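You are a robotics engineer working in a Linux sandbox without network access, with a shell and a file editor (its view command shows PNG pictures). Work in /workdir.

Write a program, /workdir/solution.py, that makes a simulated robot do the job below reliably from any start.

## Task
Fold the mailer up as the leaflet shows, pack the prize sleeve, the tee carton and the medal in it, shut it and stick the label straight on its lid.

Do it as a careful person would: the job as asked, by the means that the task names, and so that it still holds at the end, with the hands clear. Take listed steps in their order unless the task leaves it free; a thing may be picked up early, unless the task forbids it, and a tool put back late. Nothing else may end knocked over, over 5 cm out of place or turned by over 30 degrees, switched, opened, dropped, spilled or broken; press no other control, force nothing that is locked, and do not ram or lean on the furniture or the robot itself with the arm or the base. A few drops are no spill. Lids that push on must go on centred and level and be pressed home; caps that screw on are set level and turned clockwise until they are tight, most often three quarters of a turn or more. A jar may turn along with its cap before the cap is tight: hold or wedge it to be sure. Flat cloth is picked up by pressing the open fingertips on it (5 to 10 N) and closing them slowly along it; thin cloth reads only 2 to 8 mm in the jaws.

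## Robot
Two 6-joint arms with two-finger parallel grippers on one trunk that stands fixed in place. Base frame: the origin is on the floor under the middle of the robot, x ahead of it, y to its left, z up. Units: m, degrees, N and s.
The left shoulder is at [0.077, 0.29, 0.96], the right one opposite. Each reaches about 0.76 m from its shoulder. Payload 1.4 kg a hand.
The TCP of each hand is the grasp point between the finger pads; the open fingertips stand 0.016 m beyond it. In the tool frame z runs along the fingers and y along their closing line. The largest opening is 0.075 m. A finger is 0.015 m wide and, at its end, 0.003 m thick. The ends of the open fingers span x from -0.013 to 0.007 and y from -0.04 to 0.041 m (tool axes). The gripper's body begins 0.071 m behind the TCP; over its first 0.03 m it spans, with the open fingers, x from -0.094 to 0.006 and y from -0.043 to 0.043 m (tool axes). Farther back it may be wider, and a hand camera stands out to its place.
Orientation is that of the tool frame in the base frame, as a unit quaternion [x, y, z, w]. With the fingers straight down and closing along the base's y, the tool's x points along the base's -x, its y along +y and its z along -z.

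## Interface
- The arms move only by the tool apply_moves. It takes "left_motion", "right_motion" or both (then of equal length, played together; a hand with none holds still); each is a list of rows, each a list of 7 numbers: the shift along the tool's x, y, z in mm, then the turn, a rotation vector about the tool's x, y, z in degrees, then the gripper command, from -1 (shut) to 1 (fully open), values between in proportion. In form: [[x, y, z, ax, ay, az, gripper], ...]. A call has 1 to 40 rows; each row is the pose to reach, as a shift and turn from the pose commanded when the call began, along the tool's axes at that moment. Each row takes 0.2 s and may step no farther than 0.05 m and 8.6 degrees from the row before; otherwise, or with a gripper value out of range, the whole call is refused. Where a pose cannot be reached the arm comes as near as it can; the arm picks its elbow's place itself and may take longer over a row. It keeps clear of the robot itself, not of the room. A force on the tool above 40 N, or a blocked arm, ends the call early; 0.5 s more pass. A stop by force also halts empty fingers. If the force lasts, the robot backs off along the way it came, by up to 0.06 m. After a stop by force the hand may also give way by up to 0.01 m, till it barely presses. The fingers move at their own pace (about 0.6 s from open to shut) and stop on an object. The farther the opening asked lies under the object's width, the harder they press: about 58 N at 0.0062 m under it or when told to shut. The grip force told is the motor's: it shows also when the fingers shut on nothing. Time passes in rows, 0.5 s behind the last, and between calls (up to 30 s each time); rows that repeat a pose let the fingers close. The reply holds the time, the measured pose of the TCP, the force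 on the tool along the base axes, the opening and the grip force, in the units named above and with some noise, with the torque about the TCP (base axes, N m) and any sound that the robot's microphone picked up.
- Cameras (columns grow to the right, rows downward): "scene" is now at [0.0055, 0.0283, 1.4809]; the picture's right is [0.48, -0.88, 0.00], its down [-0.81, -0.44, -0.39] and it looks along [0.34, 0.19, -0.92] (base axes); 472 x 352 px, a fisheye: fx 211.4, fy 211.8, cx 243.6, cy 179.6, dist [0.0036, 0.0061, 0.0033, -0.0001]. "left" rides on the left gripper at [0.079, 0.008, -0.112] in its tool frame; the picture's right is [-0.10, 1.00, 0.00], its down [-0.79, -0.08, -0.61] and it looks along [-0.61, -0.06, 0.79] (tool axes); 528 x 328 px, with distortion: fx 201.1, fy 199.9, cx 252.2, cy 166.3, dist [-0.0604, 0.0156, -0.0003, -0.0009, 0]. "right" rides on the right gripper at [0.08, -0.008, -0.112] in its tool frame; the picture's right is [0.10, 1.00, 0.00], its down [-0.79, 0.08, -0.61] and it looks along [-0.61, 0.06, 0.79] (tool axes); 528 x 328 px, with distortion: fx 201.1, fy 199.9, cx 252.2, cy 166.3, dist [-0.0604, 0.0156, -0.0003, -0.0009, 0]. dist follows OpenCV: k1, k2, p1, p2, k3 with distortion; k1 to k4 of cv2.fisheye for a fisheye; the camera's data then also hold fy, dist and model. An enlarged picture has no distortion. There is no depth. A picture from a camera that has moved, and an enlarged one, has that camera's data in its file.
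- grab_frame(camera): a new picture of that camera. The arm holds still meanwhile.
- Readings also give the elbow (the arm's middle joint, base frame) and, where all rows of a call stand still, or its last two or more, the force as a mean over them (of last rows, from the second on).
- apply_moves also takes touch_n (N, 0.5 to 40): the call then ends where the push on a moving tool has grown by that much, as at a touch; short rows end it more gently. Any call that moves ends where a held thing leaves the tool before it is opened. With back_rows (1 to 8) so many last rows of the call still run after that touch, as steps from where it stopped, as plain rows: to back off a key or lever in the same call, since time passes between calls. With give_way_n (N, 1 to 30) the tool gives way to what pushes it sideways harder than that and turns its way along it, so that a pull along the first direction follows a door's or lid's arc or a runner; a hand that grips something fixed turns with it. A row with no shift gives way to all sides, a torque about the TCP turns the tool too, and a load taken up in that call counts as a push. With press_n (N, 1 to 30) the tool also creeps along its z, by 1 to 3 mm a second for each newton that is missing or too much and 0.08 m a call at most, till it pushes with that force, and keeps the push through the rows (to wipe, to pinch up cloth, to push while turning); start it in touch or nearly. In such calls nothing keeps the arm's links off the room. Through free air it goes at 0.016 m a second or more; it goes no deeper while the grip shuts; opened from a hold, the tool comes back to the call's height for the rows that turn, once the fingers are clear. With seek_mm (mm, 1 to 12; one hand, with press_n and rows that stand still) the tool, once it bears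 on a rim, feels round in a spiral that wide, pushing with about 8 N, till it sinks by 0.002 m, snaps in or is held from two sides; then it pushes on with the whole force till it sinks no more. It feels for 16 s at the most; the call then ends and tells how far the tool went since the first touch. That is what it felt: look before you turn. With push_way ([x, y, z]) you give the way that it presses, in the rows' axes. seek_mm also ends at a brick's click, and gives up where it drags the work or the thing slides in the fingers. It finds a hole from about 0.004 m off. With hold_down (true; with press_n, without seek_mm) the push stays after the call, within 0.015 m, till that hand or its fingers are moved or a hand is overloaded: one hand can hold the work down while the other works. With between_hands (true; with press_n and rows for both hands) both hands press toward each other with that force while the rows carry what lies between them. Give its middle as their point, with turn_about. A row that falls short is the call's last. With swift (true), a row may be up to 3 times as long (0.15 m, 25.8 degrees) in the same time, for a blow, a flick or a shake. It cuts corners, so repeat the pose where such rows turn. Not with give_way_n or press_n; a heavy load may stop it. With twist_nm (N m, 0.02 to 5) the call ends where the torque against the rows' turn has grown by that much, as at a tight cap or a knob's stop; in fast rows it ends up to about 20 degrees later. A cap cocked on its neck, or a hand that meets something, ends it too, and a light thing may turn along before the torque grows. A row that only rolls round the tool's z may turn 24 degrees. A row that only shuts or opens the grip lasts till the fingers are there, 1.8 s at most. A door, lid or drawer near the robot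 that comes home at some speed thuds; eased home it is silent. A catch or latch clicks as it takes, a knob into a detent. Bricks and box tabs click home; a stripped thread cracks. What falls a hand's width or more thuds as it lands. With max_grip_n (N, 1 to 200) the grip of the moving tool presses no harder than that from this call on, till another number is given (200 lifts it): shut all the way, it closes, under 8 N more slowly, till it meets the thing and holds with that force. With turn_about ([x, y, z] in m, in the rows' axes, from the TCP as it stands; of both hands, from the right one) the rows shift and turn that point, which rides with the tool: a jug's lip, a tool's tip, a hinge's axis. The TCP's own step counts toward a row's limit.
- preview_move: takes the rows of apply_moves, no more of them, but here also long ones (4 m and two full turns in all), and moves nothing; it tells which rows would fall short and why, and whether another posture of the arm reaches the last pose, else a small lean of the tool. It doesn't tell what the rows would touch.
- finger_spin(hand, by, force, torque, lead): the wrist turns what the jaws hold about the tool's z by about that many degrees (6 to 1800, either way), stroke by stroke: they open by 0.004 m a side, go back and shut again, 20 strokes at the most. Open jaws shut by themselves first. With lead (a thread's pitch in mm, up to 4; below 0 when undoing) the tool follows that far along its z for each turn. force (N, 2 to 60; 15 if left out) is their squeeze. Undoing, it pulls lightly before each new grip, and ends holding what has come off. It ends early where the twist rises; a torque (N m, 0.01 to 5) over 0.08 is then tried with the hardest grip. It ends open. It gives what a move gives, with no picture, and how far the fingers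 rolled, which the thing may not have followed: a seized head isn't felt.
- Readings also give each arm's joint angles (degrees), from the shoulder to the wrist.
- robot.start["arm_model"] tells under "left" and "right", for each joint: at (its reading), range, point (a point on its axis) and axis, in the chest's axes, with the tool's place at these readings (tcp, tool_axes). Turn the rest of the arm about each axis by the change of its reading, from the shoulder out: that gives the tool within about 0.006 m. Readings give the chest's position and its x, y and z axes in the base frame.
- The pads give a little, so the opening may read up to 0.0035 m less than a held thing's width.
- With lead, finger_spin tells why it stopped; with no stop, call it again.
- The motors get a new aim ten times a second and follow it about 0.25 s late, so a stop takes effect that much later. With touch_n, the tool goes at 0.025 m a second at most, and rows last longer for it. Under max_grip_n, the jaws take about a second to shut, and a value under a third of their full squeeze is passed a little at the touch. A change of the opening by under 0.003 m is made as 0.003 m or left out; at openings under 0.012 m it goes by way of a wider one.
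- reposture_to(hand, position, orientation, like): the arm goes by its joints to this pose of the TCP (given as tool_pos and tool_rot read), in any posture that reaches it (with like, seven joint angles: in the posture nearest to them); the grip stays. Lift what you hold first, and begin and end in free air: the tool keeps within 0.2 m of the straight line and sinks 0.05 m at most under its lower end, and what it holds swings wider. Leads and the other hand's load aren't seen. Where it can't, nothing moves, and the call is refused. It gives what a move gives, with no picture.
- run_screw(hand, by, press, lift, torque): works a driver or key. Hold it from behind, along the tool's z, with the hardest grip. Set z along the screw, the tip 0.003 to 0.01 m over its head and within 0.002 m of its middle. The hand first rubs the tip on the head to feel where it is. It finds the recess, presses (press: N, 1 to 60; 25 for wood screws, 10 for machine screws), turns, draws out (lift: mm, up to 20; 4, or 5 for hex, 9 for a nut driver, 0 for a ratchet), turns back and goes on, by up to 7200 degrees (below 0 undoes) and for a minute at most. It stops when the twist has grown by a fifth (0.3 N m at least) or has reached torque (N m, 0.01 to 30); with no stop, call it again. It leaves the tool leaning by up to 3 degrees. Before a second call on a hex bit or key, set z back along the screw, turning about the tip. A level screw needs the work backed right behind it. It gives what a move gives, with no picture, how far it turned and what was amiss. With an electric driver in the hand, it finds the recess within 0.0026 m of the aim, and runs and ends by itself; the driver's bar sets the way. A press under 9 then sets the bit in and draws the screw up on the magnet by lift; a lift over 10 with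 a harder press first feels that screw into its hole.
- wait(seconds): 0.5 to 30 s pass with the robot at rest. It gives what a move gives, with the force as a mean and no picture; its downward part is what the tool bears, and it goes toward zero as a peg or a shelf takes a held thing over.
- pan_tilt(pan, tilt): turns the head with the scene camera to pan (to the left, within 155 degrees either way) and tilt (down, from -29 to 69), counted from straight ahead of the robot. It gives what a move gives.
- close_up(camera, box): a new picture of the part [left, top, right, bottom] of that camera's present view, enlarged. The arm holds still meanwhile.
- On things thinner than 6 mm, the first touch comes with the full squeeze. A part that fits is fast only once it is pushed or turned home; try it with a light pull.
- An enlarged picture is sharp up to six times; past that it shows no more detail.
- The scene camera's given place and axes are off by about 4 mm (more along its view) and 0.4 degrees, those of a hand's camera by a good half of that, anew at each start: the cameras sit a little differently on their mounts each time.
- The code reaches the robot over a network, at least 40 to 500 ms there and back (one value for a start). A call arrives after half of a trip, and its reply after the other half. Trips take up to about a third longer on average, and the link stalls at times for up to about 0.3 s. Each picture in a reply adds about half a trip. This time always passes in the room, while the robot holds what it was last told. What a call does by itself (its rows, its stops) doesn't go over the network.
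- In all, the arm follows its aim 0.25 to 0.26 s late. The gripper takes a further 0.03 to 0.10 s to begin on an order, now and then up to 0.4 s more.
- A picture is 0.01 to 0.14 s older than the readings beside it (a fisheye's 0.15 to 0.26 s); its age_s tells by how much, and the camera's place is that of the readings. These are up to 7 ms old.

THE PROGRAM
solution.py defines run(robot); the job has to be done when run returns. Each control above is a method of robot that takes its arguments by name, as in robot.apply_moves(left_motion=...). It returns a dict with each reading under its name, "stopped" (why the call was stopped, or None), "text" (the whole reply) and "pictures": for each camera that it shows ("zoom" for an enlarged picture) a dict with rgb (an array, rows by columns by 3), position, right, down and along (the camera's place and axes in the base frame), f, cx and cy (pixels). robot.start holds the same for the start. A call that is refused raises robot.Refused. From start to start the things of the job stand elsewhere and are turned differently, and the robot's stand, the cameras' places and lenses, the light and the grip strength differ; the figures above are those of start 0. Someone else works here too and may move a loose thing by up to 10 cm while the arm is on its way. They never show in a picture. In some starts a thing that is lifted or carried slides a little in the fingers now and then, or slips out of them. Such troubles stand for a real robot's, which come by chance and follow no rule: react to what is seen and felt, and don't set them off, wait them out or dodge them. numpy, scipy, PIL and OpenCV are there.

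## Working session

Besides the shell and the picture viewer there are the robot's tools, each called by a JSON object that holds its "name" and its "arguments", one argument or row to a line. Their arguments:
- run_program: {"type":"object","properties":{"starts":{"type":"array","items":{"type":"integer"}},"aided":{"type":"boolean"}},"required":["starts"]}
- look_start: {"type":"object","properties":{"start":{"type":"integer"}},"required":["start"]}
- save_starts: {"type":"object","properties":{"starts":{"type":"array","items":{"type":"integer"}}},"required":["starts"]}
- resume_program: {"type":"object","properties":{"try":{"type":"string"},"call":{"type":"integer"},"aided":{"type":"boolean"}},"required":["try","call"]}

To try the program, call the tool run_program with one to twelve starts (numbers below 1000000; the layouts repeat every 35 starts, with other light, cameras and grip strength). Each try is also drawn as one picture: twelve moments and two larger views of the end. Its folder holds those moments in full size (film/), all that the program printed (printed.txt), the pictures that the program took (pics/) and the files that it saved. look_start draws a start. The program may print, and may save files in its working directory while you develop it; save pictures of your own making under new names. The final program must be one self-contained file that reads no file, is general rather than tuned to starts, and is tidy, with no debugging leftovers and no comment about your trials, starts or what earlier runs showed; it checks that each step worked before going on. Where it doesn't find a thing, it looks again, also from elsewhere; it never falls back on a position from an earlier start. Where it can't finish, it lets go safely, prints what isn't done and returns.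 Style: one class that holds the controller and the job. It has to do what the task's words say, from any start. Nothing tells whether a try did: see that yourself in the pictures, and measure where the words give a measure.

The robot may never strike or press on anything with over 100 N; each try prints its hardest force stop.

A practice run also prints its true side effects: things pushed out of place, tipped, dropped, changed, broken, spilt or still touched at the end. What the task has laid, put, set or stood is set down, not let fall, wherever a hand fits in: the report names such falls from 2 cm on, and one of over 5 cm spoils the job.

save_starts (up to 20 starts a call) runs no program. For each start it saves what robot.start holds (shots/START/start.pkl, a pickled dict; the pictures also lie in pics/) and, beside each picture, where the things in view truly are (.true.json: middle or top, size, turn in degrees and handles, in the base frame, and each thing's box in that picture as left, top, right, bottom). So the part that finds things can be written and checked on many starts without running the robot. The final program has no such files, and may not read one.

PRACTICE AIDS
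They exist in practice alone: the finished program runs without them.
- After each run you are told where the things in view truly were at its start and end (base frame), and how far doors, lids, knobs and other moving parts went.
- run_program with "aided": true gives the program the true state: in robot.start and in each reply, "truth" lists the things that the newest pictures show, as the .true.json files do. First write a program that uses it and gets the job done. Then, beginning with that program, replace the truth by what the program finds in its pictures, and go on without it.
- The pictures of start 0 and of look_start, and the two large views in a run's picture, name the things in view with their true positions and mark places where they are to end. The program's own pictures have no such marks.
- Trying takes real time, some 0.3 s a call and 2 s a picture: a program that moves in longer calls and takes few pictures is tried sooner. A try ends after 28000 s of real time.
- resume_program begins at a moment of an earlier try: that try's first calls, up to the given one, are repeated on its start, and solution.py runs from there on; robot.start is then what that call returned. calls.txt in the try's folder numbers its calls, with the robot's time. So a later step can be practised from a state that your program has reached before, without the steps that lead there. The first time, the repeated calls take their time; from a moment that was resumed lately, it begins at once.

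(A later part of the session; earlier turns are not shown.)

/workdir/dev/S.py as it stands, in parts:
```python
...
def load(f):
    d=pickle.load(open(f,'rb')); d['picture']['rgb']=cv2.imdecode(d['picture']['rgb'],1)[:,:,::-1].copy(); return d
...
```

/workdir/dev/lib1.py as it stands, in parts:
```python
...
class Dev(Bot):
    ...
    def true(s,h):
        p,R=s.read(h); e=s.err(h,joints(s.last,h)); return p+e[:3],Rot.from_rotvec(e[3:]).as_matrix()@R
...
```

View /tmp/a.png

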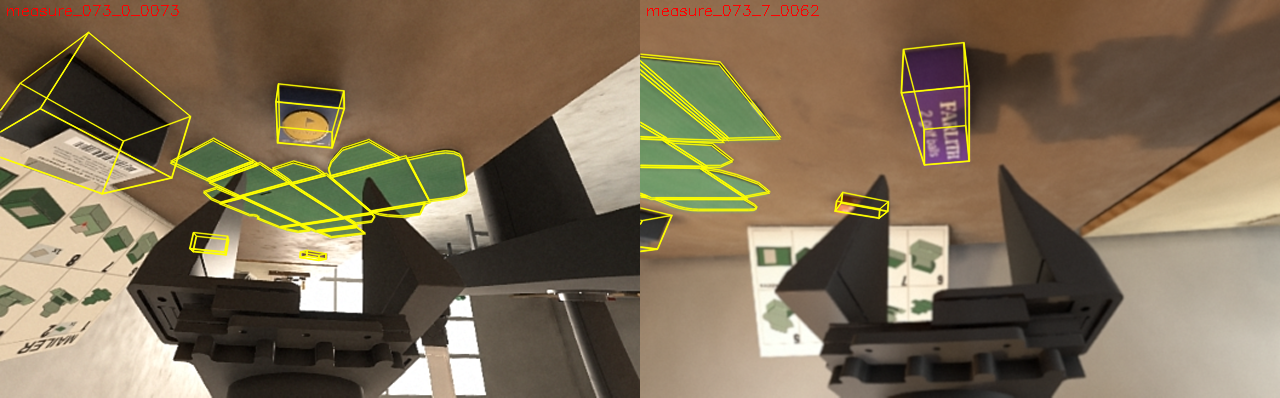

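```bash
cd /workdir; grep -l -i "label" dev/e*.py; ls -d runs/06*; for r in runs/068* runs/069*; do echo == $r; tail -25 $r/log.txt | cut -c1-230; done
```

```text
dev/e1.py
dev/e46.py
runs/060_start12
runs/061_start12
runs/062_start12
runs/063_start12
runs/064_start12
runs/065_start12
runs/066_start12
runs/067_start12
runs/068_start12
runs/069_start0
runs/069_start10
runs/069_start17
runs/069_start19
runs/069_start20
runs/069_start3
== runs/068_start12
[10] grip r at [  1.5 -24.9  72.2] F [ 1.  -0.6  0.4] load [-0.1  2.3 -1.9] w 0.3
[11] grip label [ 1.7  2.2 70. ] {'size': [0.056, 0.072, 0.0], 'yaw': -97.0, 'tilt': 1, 'foot_top_z': [0.804, 0.817]}
[11] grip label block [ 0.7 27.3 32. ] {'size': [0.084, 0.08, 0.064], 'yaw': -97.0, 'tilt': 0, 'foot_top_z': [0.74, 0.804]}
[12] peel r at [  0.8 -21.9  86.3] F [ 0.1 -1.5 -1. ] load [ 0.1  0.3 -0.8] w 0.3
[13] peel label [ 0.5  4.1 77. ] {'size': [0.056, 0.072, 0.0], 'yaw': -96.0, 'tilt': 20, 'foot_top_z': [0.804, 0.83]}
[13] peel label block [ 0.7 27.3 32. ] {'size': [0.084, 0.08, 0.064], 'yaw': -97.0, 'tilt': 0, 'foot_top_z': [0.74, 0.804]}
[14] peel r at [ -0.2 -15.6 135.6] F [-0.2  0.6 -1.3] load [ 0.2 -0.1 -0.5] w 0.3
[15] peel2 label [ -1.1   8.9 120. ] {'size': [0.056, 0.072, 0.0], 'yaw': -96.0, 'tilt': 33, 'foot_top_z': [0.841, 0.88]}
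[15] peel2 label block [ 0.7 27.3 32. ] {'size': [0.084, 0.08, 0.064], 'yaw': -97.0, 'tilt': 0, 'foot_top_z': [0.74, 0.804]}
[16] sc label [ -1.1   8.9 120. ] {'size': [0.056, 0.072, 0.0], 'yaw': -96.0, 'tilt': 33, 'foot_top_z': [0.841, 0.88]}
[16] sc label block [ 0.7 27.3 32. ] {'size': [0.084, 0.08, 0.064], 'yaw': -97.0, 'tilt': 0, 'foot_top_z': [0.74, 0.804]}
[18] over label [ 22.1   5.6 113. ] {'size': [0.056, 0.072, 0.0], 'yaw': -88.0, 'tilt': 33, 'foot_top_z': [0.833, 0.872]}
[18] over label block [241.3 185.8  32. ] {'size': [0.084, 0.08, 0.064], 'yaw': -97.0, 'tilt': 0, 'foot_top_z': [0.74, 0.804]}
[19] laid r at [ 20.5 -22.   73.1] F [-0.3 -0.7  0.3] load [ 0.4 -0.6 -0.7] w 0.1
[20] laid label [24.1  4.6 68. ] {'size': [0.056, 0.072, 0.0], 'yaw': -88.0, 'tilt': 9, 'foot_top_z': [0.8, 0.816]}
[20] laid label block [241.3 185.8  32. ] {'size': [0.084, 0.08, 0.064], 'yaw': -97.0, 'tilt': 0, 'foot_top_z': [0.74, 0.804]}
[21] sc label [24.1  4.6 68. ] {'size': [0.056, 0.072, 0.0], 'yaw': -88.0, 'tilt': 9, 'foot_top_z': [0.8, 0.816]}
[21] sc label block [241.3 185.8  32. ] {'size': [0.084, 0.08, 0.064], 'yaw': -97.0, 'tilt': 0, 'foot_top_z': [0.74, 0.804]}
[24] press l at [-15.2  21.7  57.8] F [-0.1  0.6  6.5] load [-0.9 -0.1 -7. ] w 0.0
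[25] press label [24.1  4.6 67. ] {'size': [0.056, 0.072, 0.0], 'yaw': -88.0, 'tilt': 14, 'foot_top_z': [0.798, 0.817]}
[27] open label [24.   2.6 64. ] {'size': [0.056, 0.072, 0.0], 'yaw': -88.0, 'tilt': 2, 'foot_top_z': [0.798, 0.809]}
[28] out r at [ 20.6 -81.   92. ] F [-1.8  1.8 -1.2] load [ 0.8 -0.9 -0.5] w 16.2
[29] out label [24.   1.6 59. ] {'size': [0.056, 0.072, 0.0], 'yaw': -88.0, 'tilt': 2, 'foot_top_z': [0.798, 0.8]}
[29] out label block [241.3 185.8  32. ] {'size': [0.084, 0.08, 0.064], 'yaw': -97.0, 'tilt': 0, 'foot_top_z': [0.74, 0.804]}
[33] sc label [24.   1.6 58. ] {'size': [0.056, 0.072, 0.0], 'yaw': -88.0, 'tilt': 3, 'foot_top_z': [0.796, 0.8]}
== runs/069_start0
[15 20s] cam [-1.7 -4.5  1.8  0.2  0.1 -0.1] sd [0.6 0.5 1. ] 0.92 lag [array([ 0.9,  1.3, -1.3]), array([-0.3,  0. ,  0.5])]
[17 25s] cam [-1.8  0.7 -1.3  0.  -1.4  0. ] sd [0.9 0.7 0.6] 0.71 lag [array([-1.2, -2.6,  0.6]), array([-0.3,  0. ,  0.5])]
[19 27s] cam [-1.4 -1.2  0.4 -0.1 -0.1 -0.2] sd [0.8 0.5 0.4] 0.71 lag [array([ 1. ,  0.3, -1. ]), array([-0.3,  0. ,  0.5])]
[21 31s] cam [ 1.5 -0.9  0.   0.  -0.2 -0. ] sd [0.7 0.6 0.9] 0.79 lag [array([-0.1,  2.8,  1.1]), array([-0.3,  0. ,  0.5])]
[23 37s] cam [ 0.   0.8  0.4 -0.3  0.3  0.2] sd [1.  0.9 0.6] 0.84 lag [array([ 1.4, -1.1,  0.9]), array([-0.4,  0. ,  0.5])]
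[25 40s] cam [ 1.  -0.9  5.   0.  -0.1  0. ] sd [0.8 1.2 1.1] 0.92 lag [array([ 1.1, -0.1, -0.1]), array([-0.3,  0. ,  0.5])]
[27 44s] cam [-1.6 -0.9 -0.5 -0.1 -0.2 -0.1] sd [0.6 0.7 0.7] 0.75 lag [array([-1.3,  0.9,  1.9]), array([-0.3,  0. ,  0.5])]
[29 48s] cam [-0.4 -0.4  0.6  0.2  0.4  0.1] sd [0.6 0.6 0.8] 0.83 lag [array([-1. ,  0.7, -1.6]), array([-0.4,  0. ,  0.5])]
[31 53s] [484.9 -34.9 128.4] 0.8009153318077803 [ 0.4 -0.1 -0.5 -0.7  1.5  1.5  0.8  0.8  6.3  9.2 -6.3 -7.2 -2.2 -0.2 -1.   0.8 -0.9  1.2  0.1 -0.1 -0. ]
[38 70s] feel left [-2.3 -3.6 -2.1]
[40 76s] cam [ 1.2 -5.2 14.   0.3 -1.3 -0. ] sd [1.  0.9 0.8] 0.78 lag [array([ 2.7,  1.5, -0. ]), array([0.3, 2.2, 2.5])]
[42 79s] cam [-4.1 -0.6 -4.9 -0.5 -0.4  0.3] sd [0.7 1.7 1.5] 0.79 lag [array([ 2.8,  1.4, -0. ]), array([-1. ,  2.3,  0.1])]
[44 81s] cam [-1.   1.4 -1.3 -0.2  0.1  0. ] sd [0.6 0.5 0.5] 0.73 lag [array([ 2.7,  1.5, -0. ]), array([-1. ,  0.7,  0.7])]
[46 85s] cam [ 1.1  0.2  0.   0.8 -0.   0.3] sd [0.8 0.9 1.5] 0.79 lag [array([ 2.8,  1.5, -0. ]), array([-1.1,  0.8, -0.5])]
[48 88s] cam [-1.7 -0.4 -2.  -0.  -0.3 -0.3] sd [0.8 0.7 1.4] 0.74 lag [array([ 2.8,  1.5, -0. ]), array([ 1.4, -0.2,  0.5])]
[50 94s] cam [-2.9 -4.4  0.5  0.5 -0.1  0.1] sd [0.4 0.6 0.7] 0.87 lag [array([ 2.7,  1.5, -0. ]), array([-0.7,  2.8,  2.1])]
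[52 98s] cam [ 0.7  0.9  1.5 -0.  -0.   0.1] sd [0.6 0.9 0.6] 0.78 lag [array([ 2.7,  1.5, -0. ]), array([ 0.1,  2. , -1.1])]
[54 101s] cam [-0.2  0.1  0.7  0.  -0.3 -0.2] sd [0.5 0.6 0.7] 0.71 lag [array([ 2.7,  1.5, -0. ]), array([ 0.6, -0.2, -0.3])]
[56 104s] cam [ 0.1  2.   0.1 -0.3  0.   0.2] sd [0.7 0.6 0.6] 0.89 lag [array([ 2.8,  1.4, -0. ]), array([-0.3,  0. ,  0.5])]
[58 108s] [485.5 -35.4 128.3] 0.8032036613272311 [-0.2  0.5  0.6 -0.3 -0.3 -0.2  0.3  0.6  4.8 10.7 -1.9 -4.7 -0.3  0.  -1.5  2.6 -0.8 -3.1  0.  -0.1  0. ]
[62 116s] settle right [-2.   0.6  2. ] -> [-0.8 -0.8 -2.9]
[67 127s] feel right [ 0.7 -0.7  0.6]
[71 137s] settle left [-2.1 -0.7 -4.7] -> [-3.7 -0.  -7. ]
[78 146s] settle right [-2.3 -1.1 -1.5] -> [ 0.   0.3 -1. ]
[82 150s] real 316.4838831424713
== runs/069_start10
[15 18s] cam [ 3.6 -2.  13.5 -1.3 -0.5  2.1] sd [0.6 0.7 1.1] 1.0 lag [array([0.3, 0.2, 0.6]), array([-0. , -0.3, -0.2])]
[17 21s] cam [-1.7  1.5 -0.3  0.3 -0.4  0. ] sd [0.6 0.5 0.7] 0.84 lag [array([-0. ,  0.8, -0.3]), array([-0. , -0.3, -0.2])]
[19 26s] cam [-0.1  2.1 -2.3 -0.  -0.1  0.3] sd [0.8 0.7 0.6] 0.72 lag [array([-1.2,  0.7,  0.8]), array([-0. , -0.3, -0.2])]
[21 30s] cam [ 1.1 -2.   1.5 -0.2  0.2 -0.2] sd [0.9 0.7 0.7] 0.83 lag [array([-0.9,  0.9,  0.3]), array([-0. , -0.2, -0.2])]
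[23 34s] cam [-1.6  0.2  0.4  0.  -0.1  0.1] sd [0.8 0.8 0.5] 0.87 lag [array([-0.1, -0.1,  2.2]), array([-0. , -0.3, -0.2])]
[25 37s] cam [ 1.8  2.4  1.2 -0.   0.2  0.2] sd [0.9 1.  0.6] 0.84 lag [array([-0.5, -0.6,  0.1]), array([-0. , -0.3, -0.2])]
[27 40s] cam [ 1.2  1.5  0.1 -0.1  0.1  0.1] sd [0.7 1.4 1.1] 0.79 lag [array([-0.7,  1.6, -1.5]), array([-0. , -0.2, -0.2])]
[29 44s] cam [ 1.1 -1.3 -2.3 -0.3 -0.3 -0.2] sd [0.6 0.6 0.5] 0.69 lag [array([-0.9,  0.5,  0.2]), array([-0. , -0.2, -0.2])]
[31 49s] [488.9  65.8 135.6] 0.816933638443936 [-1.2 -0.1 -0.4  2.3 -2.5 -0.4  0.8  0.5  6.3 10.6  5.7 -6.5 -2.9  0.3 -0.9  5.3  1.2 -2.5 -0.1 -0.2 -0. ]
[38 66s] feel left [-1.4 -2.6 -1.1]
[40 72s] cam [-4.8 -4.1  9.9  1.1 -1.9  4.8] sd [1.4 1.1 0.8] 0.78 lag [array([-0.3,  0.6, -2. ]), array([-1.7,  1.3,  1.2])]
[42 75s] cam [ 0.9  2.7 -0.3  1.2 -0.3  0.5] sd [0.8 0.9 1.5] 0.78 lag [array([-0.3,  0.6, -2. ]), array([-1.7,  0.3, -1. ])]
[44 79s] cam [ 0.2 -1.6 -1.8 -0.1 -0.4 -0.2] sd [1.  0.7 1.1] 0.75 lag [array([-0.3,  0.6, -2. ]), array([ 0.1,  0.5, -0.3])]
[46 83s] cam [-2.2  2.  -2.5  0.1 -0.1  0.3] sd [0.7 0.8 0.5] 0.76 lag [array([-0.3,  0.6, -2. ]), array([-0.3,  2.4,  0.8])]
[48 87s] cam [ 0.9  0.8  1.3  0.4 -0.4  0.1] sd [0.6 0.6 0.9] 0.73 lag [array([-0.3,  0.5, -2. ]), array([-0.6, -0.2, -0.5])]
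[50 92s] cam [-0.9 -1.3  0.2  0.4 -0.4  0.3] sd [0.6 1.1 0.5] 0.9 lag [array([-0.3,  0.6, -2. ]), array([-0.1,  2. ,  1.7])]
[52 95s] cam [ 1.4 -0.6  1.9 -0.5 -0.1  0.3] sd [0.9 1.3 1. ] 0.76 lag [array([-0.3,  0.5, -2. ]), array([-0.4,  0.6, -0.4])]
[54 98s] cam [ 2.5 -2.7 -0.4  0.   0.  -0.2] sd [0.6 0.7 0.4] 0.68 lag [array([-0.3,  0.6, -2. ]), array([ 0.4,  0. , -1.6])]
[56 100s] cam [ 0.8 -0.6  0.6  0.   0.  -0.1] sd [0.6 0.6 0.8] 0.71 lag [array([-0.3,  0.6, -2. ]), array([ 0.9,  0.5, -0.6])]
[58 105s] [490.   65.6 135.5] 0.8242009132420092 [ 0.   0.5 -0.5  0.1 -1.6 -4.7  0.6  1.2  5.1  7.  -0.4 -7.3 -3.7  0.1 -1.5  0.1 -1.5  0.  -0.  -0.  -0.1]
[62 114s] settle right [0.3 2.5 2.4] -> [0.5 0.7 2.3]
[67 125s] feel right [-0.8 -3.  -0.7]
[77 139s] settle right [-0.8 -0.9  2.9] -> [ 1.4 -0.3  0.5]
[81 143s] settle right [ 2.4 -0.8  3.9] -> [ 0.4  0.  -0.1]
[82 143s] real 307.0358760356903
== runs/069_start17
[6 8s] [471.   68.8  16.3] 0.8264840182648402 {'name': 'mailer', 'centre': [0.467, 0.063, 0.741], 'size': [0.166, 0.098, 0.003], 'yaw': 16.0, 'tilt': 0, 'foot_top_z': [0.74, 0.743]}
[13 15s] cam [ 4.2  0.2  3.  -1.1 -7.1 -4.5] sd [1.3 2.  1.2] 0.87 lag [array([0.7, 0.4, 1.1]), array([-0.8, -2.5,  0.1])]
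[15 19s] cam [-3.4  2.5 -0.7  0.7 -0.2  0. ] sd [1.2 0.6 0.6] 0.89 lag [array([-0.7,  0. , -0.8]), array([-0.8, -2.5,  0.1])]
[17 22s] cam [-0.7 -2.7  3.8 -0.3  0.5 -0.1] sd [0.7 1.  1.3] 0.89 lag [array([ 0.2, -0.5,  0.2]), array([-0.8, -2.5,  0.1])]
[19 27s] cam [ 1.1 -1.6 -0.7 -0.7  0.5 -0.7] sd [1.  0.7 1.1] 0.8 lag [array([-0. ,  0.2, -0.6]), array([-0.8, -2.5,  0.1])]
[21 31s] cam [-1.7  0.4 -0.8 -0.7 -0.1 -0.6] sd [1.1 1.  0.7] 0.76 lag [array([-0.6,  0.3, -0.8]), array([-0.8, -2.5,  0.1])]
[23 36s] cam [ 0.5  3.3  0.9 -0.5  0.3  0.2] sd [0.8 1.2 0.9] 0.89 lag [array([ 0.7, -0.4, -0.2]), array([-0.8, -2.5,  0.1])]
[25 40s] cam [ 0.5 -0.4 -0.5 -0.2 -0.2 -0.2] sd [0.6 1.  0.6] 0.75 lag [array([-0.9, -0.1, -0.3]), array([-0.8, -2.5,  0.1])]
[27 43s] cam [-4.8  1.4  2.8 -0.1 -0.6  0.4] sd [0.7 0.5 0.5] 0.92 lag [array([-0.2,  0.6,  1. ]), array([-0.8, -2.5,  0.1])]
[29 46s] cam [ 1.4  0.2  0.3 -0.2  0.2  0. ] sd [0.8 0.8 1. ] 0.8 lag [array([ 1.1, -1.3, -0. ]), array([-0.8, -2.5,  0.1])]
[31 50s] [471.   68.8  16.3] 0.8378995433789954 [ 0.5 -0.3  0.4 -3.4  1.7 -4.3  0.9  0.6  7.6 13.3 -6.9  3.   0.5 -0.5 -1.1  1.1 -1.6  0.6  0.3 -0.2  0.1]
[38 65s] feel left [-0.5 -1.5 -0.4]
[40 72s] cam [ 7.2  6.4 12.1  4.6 -6.7  1.4] sd [1.2 0.6 0.7] 0.89 lag [array([ 0.8, -0.2, -1.4]), array([-0.6, -0.5,  0.4])]
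[42 74s] cam [-7.   2.8  2.1 -0.  -0.2  0.1] sd [0.6 0.5 1.2] 0.82 lag [array([ 0.8, -0.2, -1.4]), array([ 0.7, -0.2, -1.4])]
[44 78s] cam [-6.7  4.9  4.2  0.9 -1.2 -0.4] sd [0.7 0.6 0.6] 0.77 lag [array([ 0.8, -0.2, -1.4]), array([-0.3,  1.3,  0.6])]
[46 83s] cam [ 7.2 -2.  -2.7  0.1  0.6  0. ] sd [0.7 0.5 0.6] 0.95 lag [array([ 0.8, -0.2, -1.4]), array([ 0.8, -1.5, -2.7])]
[48 89s] cam [1.8 4.7 1.3 0.7 0.  0.7] sd [1.  0.8 0.7] 0.75 lag [array([ 0.8, -0.2, -1.4]), array([ 0.2, -0.8, -0.6])]
[50 92s] cam [-6.8 -4.7  2.1  1.   0.   0.2] sd [0.7 0.7 1.5] 0.99 lag [array([ 0.8, -0.2, -1.4]), array([-0.1, -0.3,  0.1])]
[52 96s] cam [ 0.   1.  -3.7  0.6 -0.1  0.3] sd [0.8 0.6 0.6] 0.73 lag [array([ 0.8, -0.2, -1.4]), array([-0.2, -1.8, -3.2])]
[54 99s] cam [ 4.5  3.6  1.  -0.2  0.5  0.5] sd [0.9 1.8 1.6] 0.81 lag [array([ 0.8, -0.2, -1.4]), array([0.5, 1.1, 0.3])]
[56 103s] cam [ 1.2  0.2  1.5 -0.1  0.1 -0.3] sd [0.6 0.7 1. ] 0.86 lag [array([ 0.8, -0.2, -1.4]), array([ 0.8, -0.2,  0.6])]
[58 108s] [471.8  68.3  16.3] 0.8375286041189931 [-0.9 -0.7  1.4 -4.4 -2.2 -3.7  1.4 -0.1  3.9 16.9 -7.9 11.  -0.9  0.7 -1.3 -1.5  1.7 -3.2 -0.1 -0.4 -0.1]
[65 128s] feel right [-2.5 -3.6 -2.2]
[74 138s] settle right [ 1.6 -0.8  0.6] -> [-0.3 -0.  -0.4]
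[78 142s] real 302.1391792297363
== runs/069_start19
[19 30s] cam [-3.1 -4.  -0.3 -0.6 -0.3  0.1] sd [0.8 0.8 1. ] 0.73 lag [array([-0.3,  1.7, -1.1]), array([-0. , -1.8,  1.4])]
[21 34s] cam [ 2.5 -2.1  2.7 -0.7 -0.4 -0.2] sd [0.9 0.8 0.6] 0.74 lag [array([0.3, 0.2, 0.2]), array([-0.1, -1.8,  1.4])]
[23 39s] cam [ 0.1  2.4 -1.1 -0.6 -0.2 -0.3] sd [0.8 1.5 0.6] 0.94 lag [array([-0.4, -0.7,  0.4]), array([-0. , -1.7,  1.4])]
[25 42s] cam [ 1.5 -3.2  0.3  0.1 -0.1  0.1] sd [0.6 1.1 1.1] 0.72 lag [array([ 2.8, -0.7, -0.1]), array([-0.1, -1.7,  1.4])]
[27 46s] cam [-0.   0.   1.3  0.1 -0.2  0.2] sd [0.6 0.8 0.8] 0.76 lag [array([0.3, 1.1, 0.3]), array([-0. , -1.7,  1.4])]
[29 51s] cam [-0.7 -0.4  1.4  0.4 -0.3  0.3] sd [0.7 0.6 1.2] 0.82 lag [array([-0.2, -0. ,  1.5]), array([ 0.1, -1.6,  1.4])]
[31 56s] [ 333.   186.  -114.1] 0.8443935926773455 [  0.7  -0.4   0.3  -3.7   2.    0.    0.9   0.7   5.1  10.6 -13.   -6.2   1.2  -0.3  -0.8   1.5  -1.6  -2.6  -0.2  -0.1   0. ]
[38 71s] feel left [-0.5 -0.7 -0.3]
[40 76s] cam [-0.3 -2.9  8.2 -1.  -3.7  1.4] sd [0.6 0.6 1.1] 0.9 lag [array([ 0.4, -0.6, -0. ]), array([ 0.1, -0.1,  0.3])]
[42 81s] cam [-4.2  7.4 -7.5 -0.8 -0.2 -0.3] sd [0.5 1.1 0.8] 0.82 lag [array([ 0.4, -0.6, -0. ]), array([-0.5,  0.4,  0.7])]
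[44 86s] cam [ 0.6  0.9  1.6  0.2 -0.4  0.4] sd [0.8 0.6 0.8] 0.83 lag [array([ 0.4, -0.6, -0. ]), array([ 0.3, -1.1,  0.8])]
[46 91s] cam [ 2.4 -1.2 -0.2  0.5 -0.8 -0.3] sd [0.9 1.4 1.2] 0.77 lag [array([ 0.4, -0.6, -0. ]), array([ 0.8, -1. , -1.6])]
[48 94s] cam [-0.4 -1.2  0.7  0.1  0.5  0.8] sd [1.3 1.1 0.6] 0.87 lag [array([ 0.4, -0.6, -0. ]), array([-1.3,  2.6,  0.8])]
[50 98s] cam [ 4.   1.8  0.6 -0.4  0.1  0.6] sd [0.7 0.9 0.5] 0.78 lag [array([ 0.4, -0.6, -0. ]), array([-1.6, -1. , -2.7])]
[52 102s] cam [ 1.  -0.5  1.4 -0.1 -0.  -0.3] sd [0.5 0.8 0.6] 0.87 lag [array([ 0.4, -0.6, -0. ]), array([ 0.1, -0.4,  0.1])]
[54 106s] cam [-0.3  0.9  0.3 -0.6  0.2 -0.3] sd [0.6 1.2 1.4] 0.87 lag [array([ 0.4, -0.6, -0. ]), array([0.8, 1.3, 0.5])]
[56 108s] cam [-1.2  2.3 -0.9 -0.2 -0.3  0.2] sd [1.3 1.5 1.4] 0.84 lag [array([ 0.4, -0.6, -0. ]), array([-0.1,  0.4,  0.3])]
[58 113s] [ 333.4  185.9 -114.1] 0.8466819221967964 [ 0.5  0.5 -0.1 -0.9  1.7 -1.6  0.6  1.   5.3 16.1 -3.  -0.5  1.8  0.3 -1.3  2.6 -0.5 -5.8  0.1 -0.1 -0. ]
[63 126s] settle right [11.9 18.2 18.1] -> [10.5 16.8 17. ]
[68 141s] feel right [-3.9 -6.5 -3.7]
[71 146s] settle left [-1.5 -1.6  0. ] -> [ 0.6 -0.4 -0.8]
[76 152s] settle left [1.6 4.3 3.1] -> [-0.1 -0.7 -1. ]
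[81 159s] settle right [-16.2  -2.1 -12.9] -> [ 0.5  0.  -0.2]
[86 166s] settle right [ 4.4 -2.2  5.2] -> [-1.4  0.3 -3.3]
[87 166s] real 375.87171173095703
== runs/069_start20
[23 31s] cam [ 1.3  1.3 -1.4 -0.4 -0.8  0.4] sd [0.5 0.6 0.7] 0.76 lag [array([ 0.9,  1.1, -0.7]), array([-0.7, -1.5, -0.1])]
[25 35s] cam [-0.  -1.4  2.1 -0.4  0.4 -0.3] sd [0.6 0.9 0.8] 0.82 lag [array([ 1.7, -0.1,  0.2]), array([-0.7, -1.5, -0.1])]
[27 38s] cam [ 1.2  1.1  1.3 -0.  -0.2 -0. ] sd [0.7 0.8 0.6] 0.77 lag [array([-0.3,  0.2,  0.5]), array([-0.7, -1.5, -0.1])]
[29 42s] cam [ 1.2 -0.4  0.5  0.3  0.1  0.1] sd [1.6 1.3 0.9] 0.83 lag [array([-0.1, -0.3,  0.6]), array([-0.8, -1.5, -0.1])]
[31 47s] [302.   -8.2 -59.6] 0.7345537757437071 [  0.    1.1  -0.2  -0.6  -1.2   3.3   0.5   0.4   5.1  10.9 -10.4  -0.3   0.6   0.1  -1.4  -1.4  -3.   -0.9   0.1  -0.   -0. ]
[37 61s] feel left [-1.1 -2.  -1.2]
[39 68s] cam [-14.5  -3.2   3.4  -0.3  -4.6   0.2] sd [0.5 1.  0.6] 0.81 lag [array([-0.6,  0.4, -0.6]), array([-1.3, -0. ,  0.2])]
[41 70s] cam [ 2.4 -0.7  2.8 -0.3 -0.3  0. ] sd [0.6 0.7 1.1] 0.83 lag [array([-0.6,  0.3, -0.6]), array([-0. ,  0. , -1.1])]
[43 72s] cam [ 1.7 -0.1  0.1 -0.3 -0.1 -0.4] sd [0.7 0.8 1.2] 0.88 lag [array([-0.6,  0.3, -0.6]), array([ 0.7, -0.3,  0.4])]
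[45 77s] cam [-0.5  3.   4.3  0.6 -1.  -0.5] sd [1.2 2.5 1. ] 0.77 lag [array([-0.6,  0.3, -0.6]), array([-0. , -0.6, -0.8])]
[47 80s] cam [-2.7  2.   2.4  0.5 -0.4  0.4] sd [0.8 1.  0.8] 0.8 lag [array([-0.6,  0.3, -0.6]), array([-0.9, -0.7,  0.9])]
[49 83s] cam [-1.8  1.8 -0.3 -0.4  0.1  0.3] sd [1.7 1.2 1.6] 0.75 lag [array([-0.6,  0.3, -0.6]), array([ 0.9,  1. , -0.2])]
[51 88s] cam [-2.9 -4.   1.1 -0.  -0.  -0.1] sd [0.9 1.3 0.5] 0.81 lag [array([-0.6,  0.3, -0.6]), array([-0.6, -0.6,  2.1])]
[53 90s] cam [-0.4  0.9  1.1  0.2  0.1  0. ] sd [0.6 0.7 0.7] 0.83 lag [array([-0.6,  0.3, -0.6]), array([ 0.9,  0.9, -0.2])]
[55 93s] cam [-0.1  1.3  2.7  0.2  0.3 -0. ] sd [0.6 0.9 1.1] 0.74 lag [array([-0.6,  0.3, -0.6]), array([ 1.4, -0.1,  0.9])]
[57 97s] [302.2  -8.4 -59.6] 0.7397260273972602 [  0.4  -0.1  -0.3  -2.6   1.7   0.4   0.9   0.7   5.2  15.5 -21.   -0.8  -1.    0.2  -1.1  -0.4  -3.6  -3.7  -0.3  -0.3   0.1]
[64 112s] feel right [-0.3 -0.7 -0.2]
[69 119s]   ! right hand out of reach, approached as far as the arm can: row 5 (row 5: the arm would meet the robot's body; short by 0.023 m and 4.0 degrees)
[70 120s]   ! right hand out of reach, approached as far as the arm can: row 1 (row 1: the arm would meet the robot's body; short by 0.038 m and 6.0 degrees)
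[71 121s]   ! right hand out of reach, approached as far as the arm can: row 1 (row 1: the arm would meet the robot's body; short by 0.039 m and 7.0 degrees)
[72 121s]   ! right hand out of reach, approached as far as the arm can: row 1 (row 1: the arm would meet the robot's body; short by 0.039 m and 7.0 degrees)
[72 121s] settle right [ 27.  -47.3  35.7] -> [ 26.5 -47.3  35.8]
[74 122s]   ! right hand out of reach, approached as far as the arm can: row 1 (row 1: the arm would meet the robot's body; short by 0.03 m and 5.0 degrees)
[77 126s] settle right [-100.6  -13.2    6.8] -> [2.4 0.5 0.9]
[78 126s] real 280.53603768348694
== runs/069_start3
[31 54s] [353.4 -40.2 -67.8] 0.817351598173516 [-0.  -0.1  0.4  4.  -1.6  2.2  0.7  0.4  4.9  7.1 18.4 10.  -2.5  0.4 -1.1 -0.2 -0.7  2.2 -0.3  0.2 -0. ]
[38 72s] feel left [-1.8 -3.1 -1.6]
[40 81s] cam [ 6.6  0.2  1.8 -0.1  2.5  0.6] sd [0.8 1.2 1. ] 0.74 lag [array([-0.2,  0.8, -0.8]), array([-1.6,  0.8,  1.1])]
[42 84s] cam [-1.1  6.9 -0.6  0.1 -0.1 -0.4] sd [0.5 0.7 1. ] 0.85 lag [array([-0.2,  0.8, -0.8]), array([ 0.3, -0.1, -2.6])]
[44 88s] cam [ 3.8 -2.5 -0.7 -0.4 -0.5 -0.4] sd [1.1 1.  2. ] 0.8 lag [array([-0.3,  0.8, -0.8]), array([ 0.1, -0.2,  0.2])]
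[46 92s] cam [-2.4  0.7 -4.3 -0.4  0.7 -0. ] sd [0.8 1.4 0.7] 0.8 lag [array([-0.3,  0.8, -0.8]), array([ 0.2, -0.4, -0.9])]
[48 94s] cam [-0.8 -1.4  2.1  0.3  0.1  0. ] sd [0.7 1.1 0.6] 0.87 lag [array([-0.3,  0.8, -0.8]), array([-2.1,  1.2,  0.3])]
[50 100s] cam [ 1.3 -1.5  0.4 -0.2  0.1  0.3] sd [0.7 0.8 0.6] 0.83 lag [array([-0.3,  0.8, -0.8]), array([ 1.3,  1.9, -0.1])]
[52 103s] cam [ 2.3  1.4 -0.9 -0.1  0.1 -0.3] sd [0.6 1.3 1.1] 0.77 lag [array([-0.3,  0.8, -0.8]), array([ 1.2,  0.1, -0.7])]
[54 108s] cam [ 2.   0.2  1.9 -0.3  0.   0.3] sd [0.5 0.8 0.7] 0.81 lag [array([-0.3,  0.8, -0.8]), array([0.2, 0.6, 1.1])]
[56 111s] cam [ 0.5 -2.3 -0.1 -0.1 -0.2 -0.6] sd [0.5 0.8 0.4] 0.87 lag [array([-0.3,  0.8, -0.8]), array([ 0.1, -0.9, -1.9])]
[58 116s] [354.2 -40.7 -67.8] 0.8146453089244852 [-0.3 -0.5 -0.   3.8 -1.8 -0.4  0.8  0.6  6.3 10.7 15.6  4.4 -3.3 -0.5 -0.9 -1.1 -1.3  4.7  0.4 -0.2  0. ]
[64 131s] feel right [ 0.2 -1.   0.6]
[70 140s] settle left [-2.9  1.2 -1.7] -> [1.4 0.  0.6]
[72 142s]   ! right hand out of reach, approached as far as the arm can: row 4 (row 4: the arm would meet the robot's body; short by 0.027 m and 4.0 degrees)
[73 143s]   ! right hand out of reach, approached as far as the arm can: row 1 (row 1: the arm would meet the robot's body; short by 0.02 m and 8.0 degrees)
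[74 144s]   ! right hand out of reach, approached as far as the arm can: row 1 (row 1: the arm would meet the robot's body; short by 0.019 m and 8.0 degrees)
[75 145s]   ! right hand out of reach, approached as far as the arm can: row 1 (row 1: the arm would meet the robot's body; short by 0.02 m and 8.0 degrees)
[75 145s] settle right [-13.8 -43.3  13.1] -> [-13.8 -42.9  12.9]
[77 146s]   ! right hand out of reach, approached as far as the arm can: row 1 (row 1: the arm would meet the robot's body; short by 0.035 m and 7.0 degrees)
[78 147s]   ! right hand out of reach, approached as far as the arm can: row 1 (row 1: the arm would meet the robot's body; short by 0.042 m and 4.0 degrees)
[79 148s]   ! right hand out of reach, approached as far as the arm can: row 1 (row 1: the arm would meet the robot's body; short by 0.043 m and 3.0 degrees)
[80 149s]   ! right hand out of reach, approached as far as the arm can: row 1 (row 1: the arm would meet the robot's body; short by 0.043 m and 3.0 degrees)
[80 149s] settle right [-145.   -54.8   18.5] -> [-143.1  -54.    18.9]
[81 149s] real 316.599160194397
```

```bash
cd /workdir; ls runs/068_start12/pics | grep png | tail -4; python3 - <<'E'
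import cv2,glob,numpy as np
F=sorted(glob.glob('/workdir/runs/068_start12/pics/*.png'))
I=[cv2.resize(cv2.imread(f),(400,300)) for f in F[-3:]]
cv2.imwrite('/tmp/a.png',np.hstack(I))
E
python3 - <<'E'
import json,glob
t=json.load(open(glob.glob('/workdir/shots/12/pics/*scene.true.json')[0]))
t=t if isinstance(t,list) else t.get('things',t)
for x in t:
    if 'mailer ' not in x['name']: print({k:v for k,v in x.items() if k!='box'})
E
```

```text
545_right.png
547_right.png
549_right.png
554_zoom.png
{'name': 'mailer', 'centre': [0.384, 0.056, 0.741], 'size': [0.166, 0.098, 0.003], 'yaw': -91.0, 'tilt': 0, 'foot_top_z': [0.74, 0.743]}
{'name': 'prize sleeve', 'centre': [0.609, 0.286, 0.761], 'size': [0.088, 0.043, 0.043], 'yaw': -170.0, 'tilt': 0, 'foot_top_z': [0.74, 0.783]}
{'name': 'tee carton', 'centre': [0.455, 0.383, 0.749], 'size': [0.076, 0.04, 0.018], 'yaw': 111.0, 'tilt': 0, 'foot_top_z': [0.74, 0.758]}
{'name': 'medal', 'centre': [0.355, -0.209, 0.749], 'size': [0.05, 0.05, 0.018], 'yaw': -172.0, 'tilt': 0, 'foot_top_z': [0.74, 0.758]}
{'name': 'label', 'centre': [0.602, -0.17, 0.804], 'size': [0.056, 0.072, 0.0], 'yaw': -97.0, 'tilt': 0, 'foot_top_z': [0.804, 0.805]}
```

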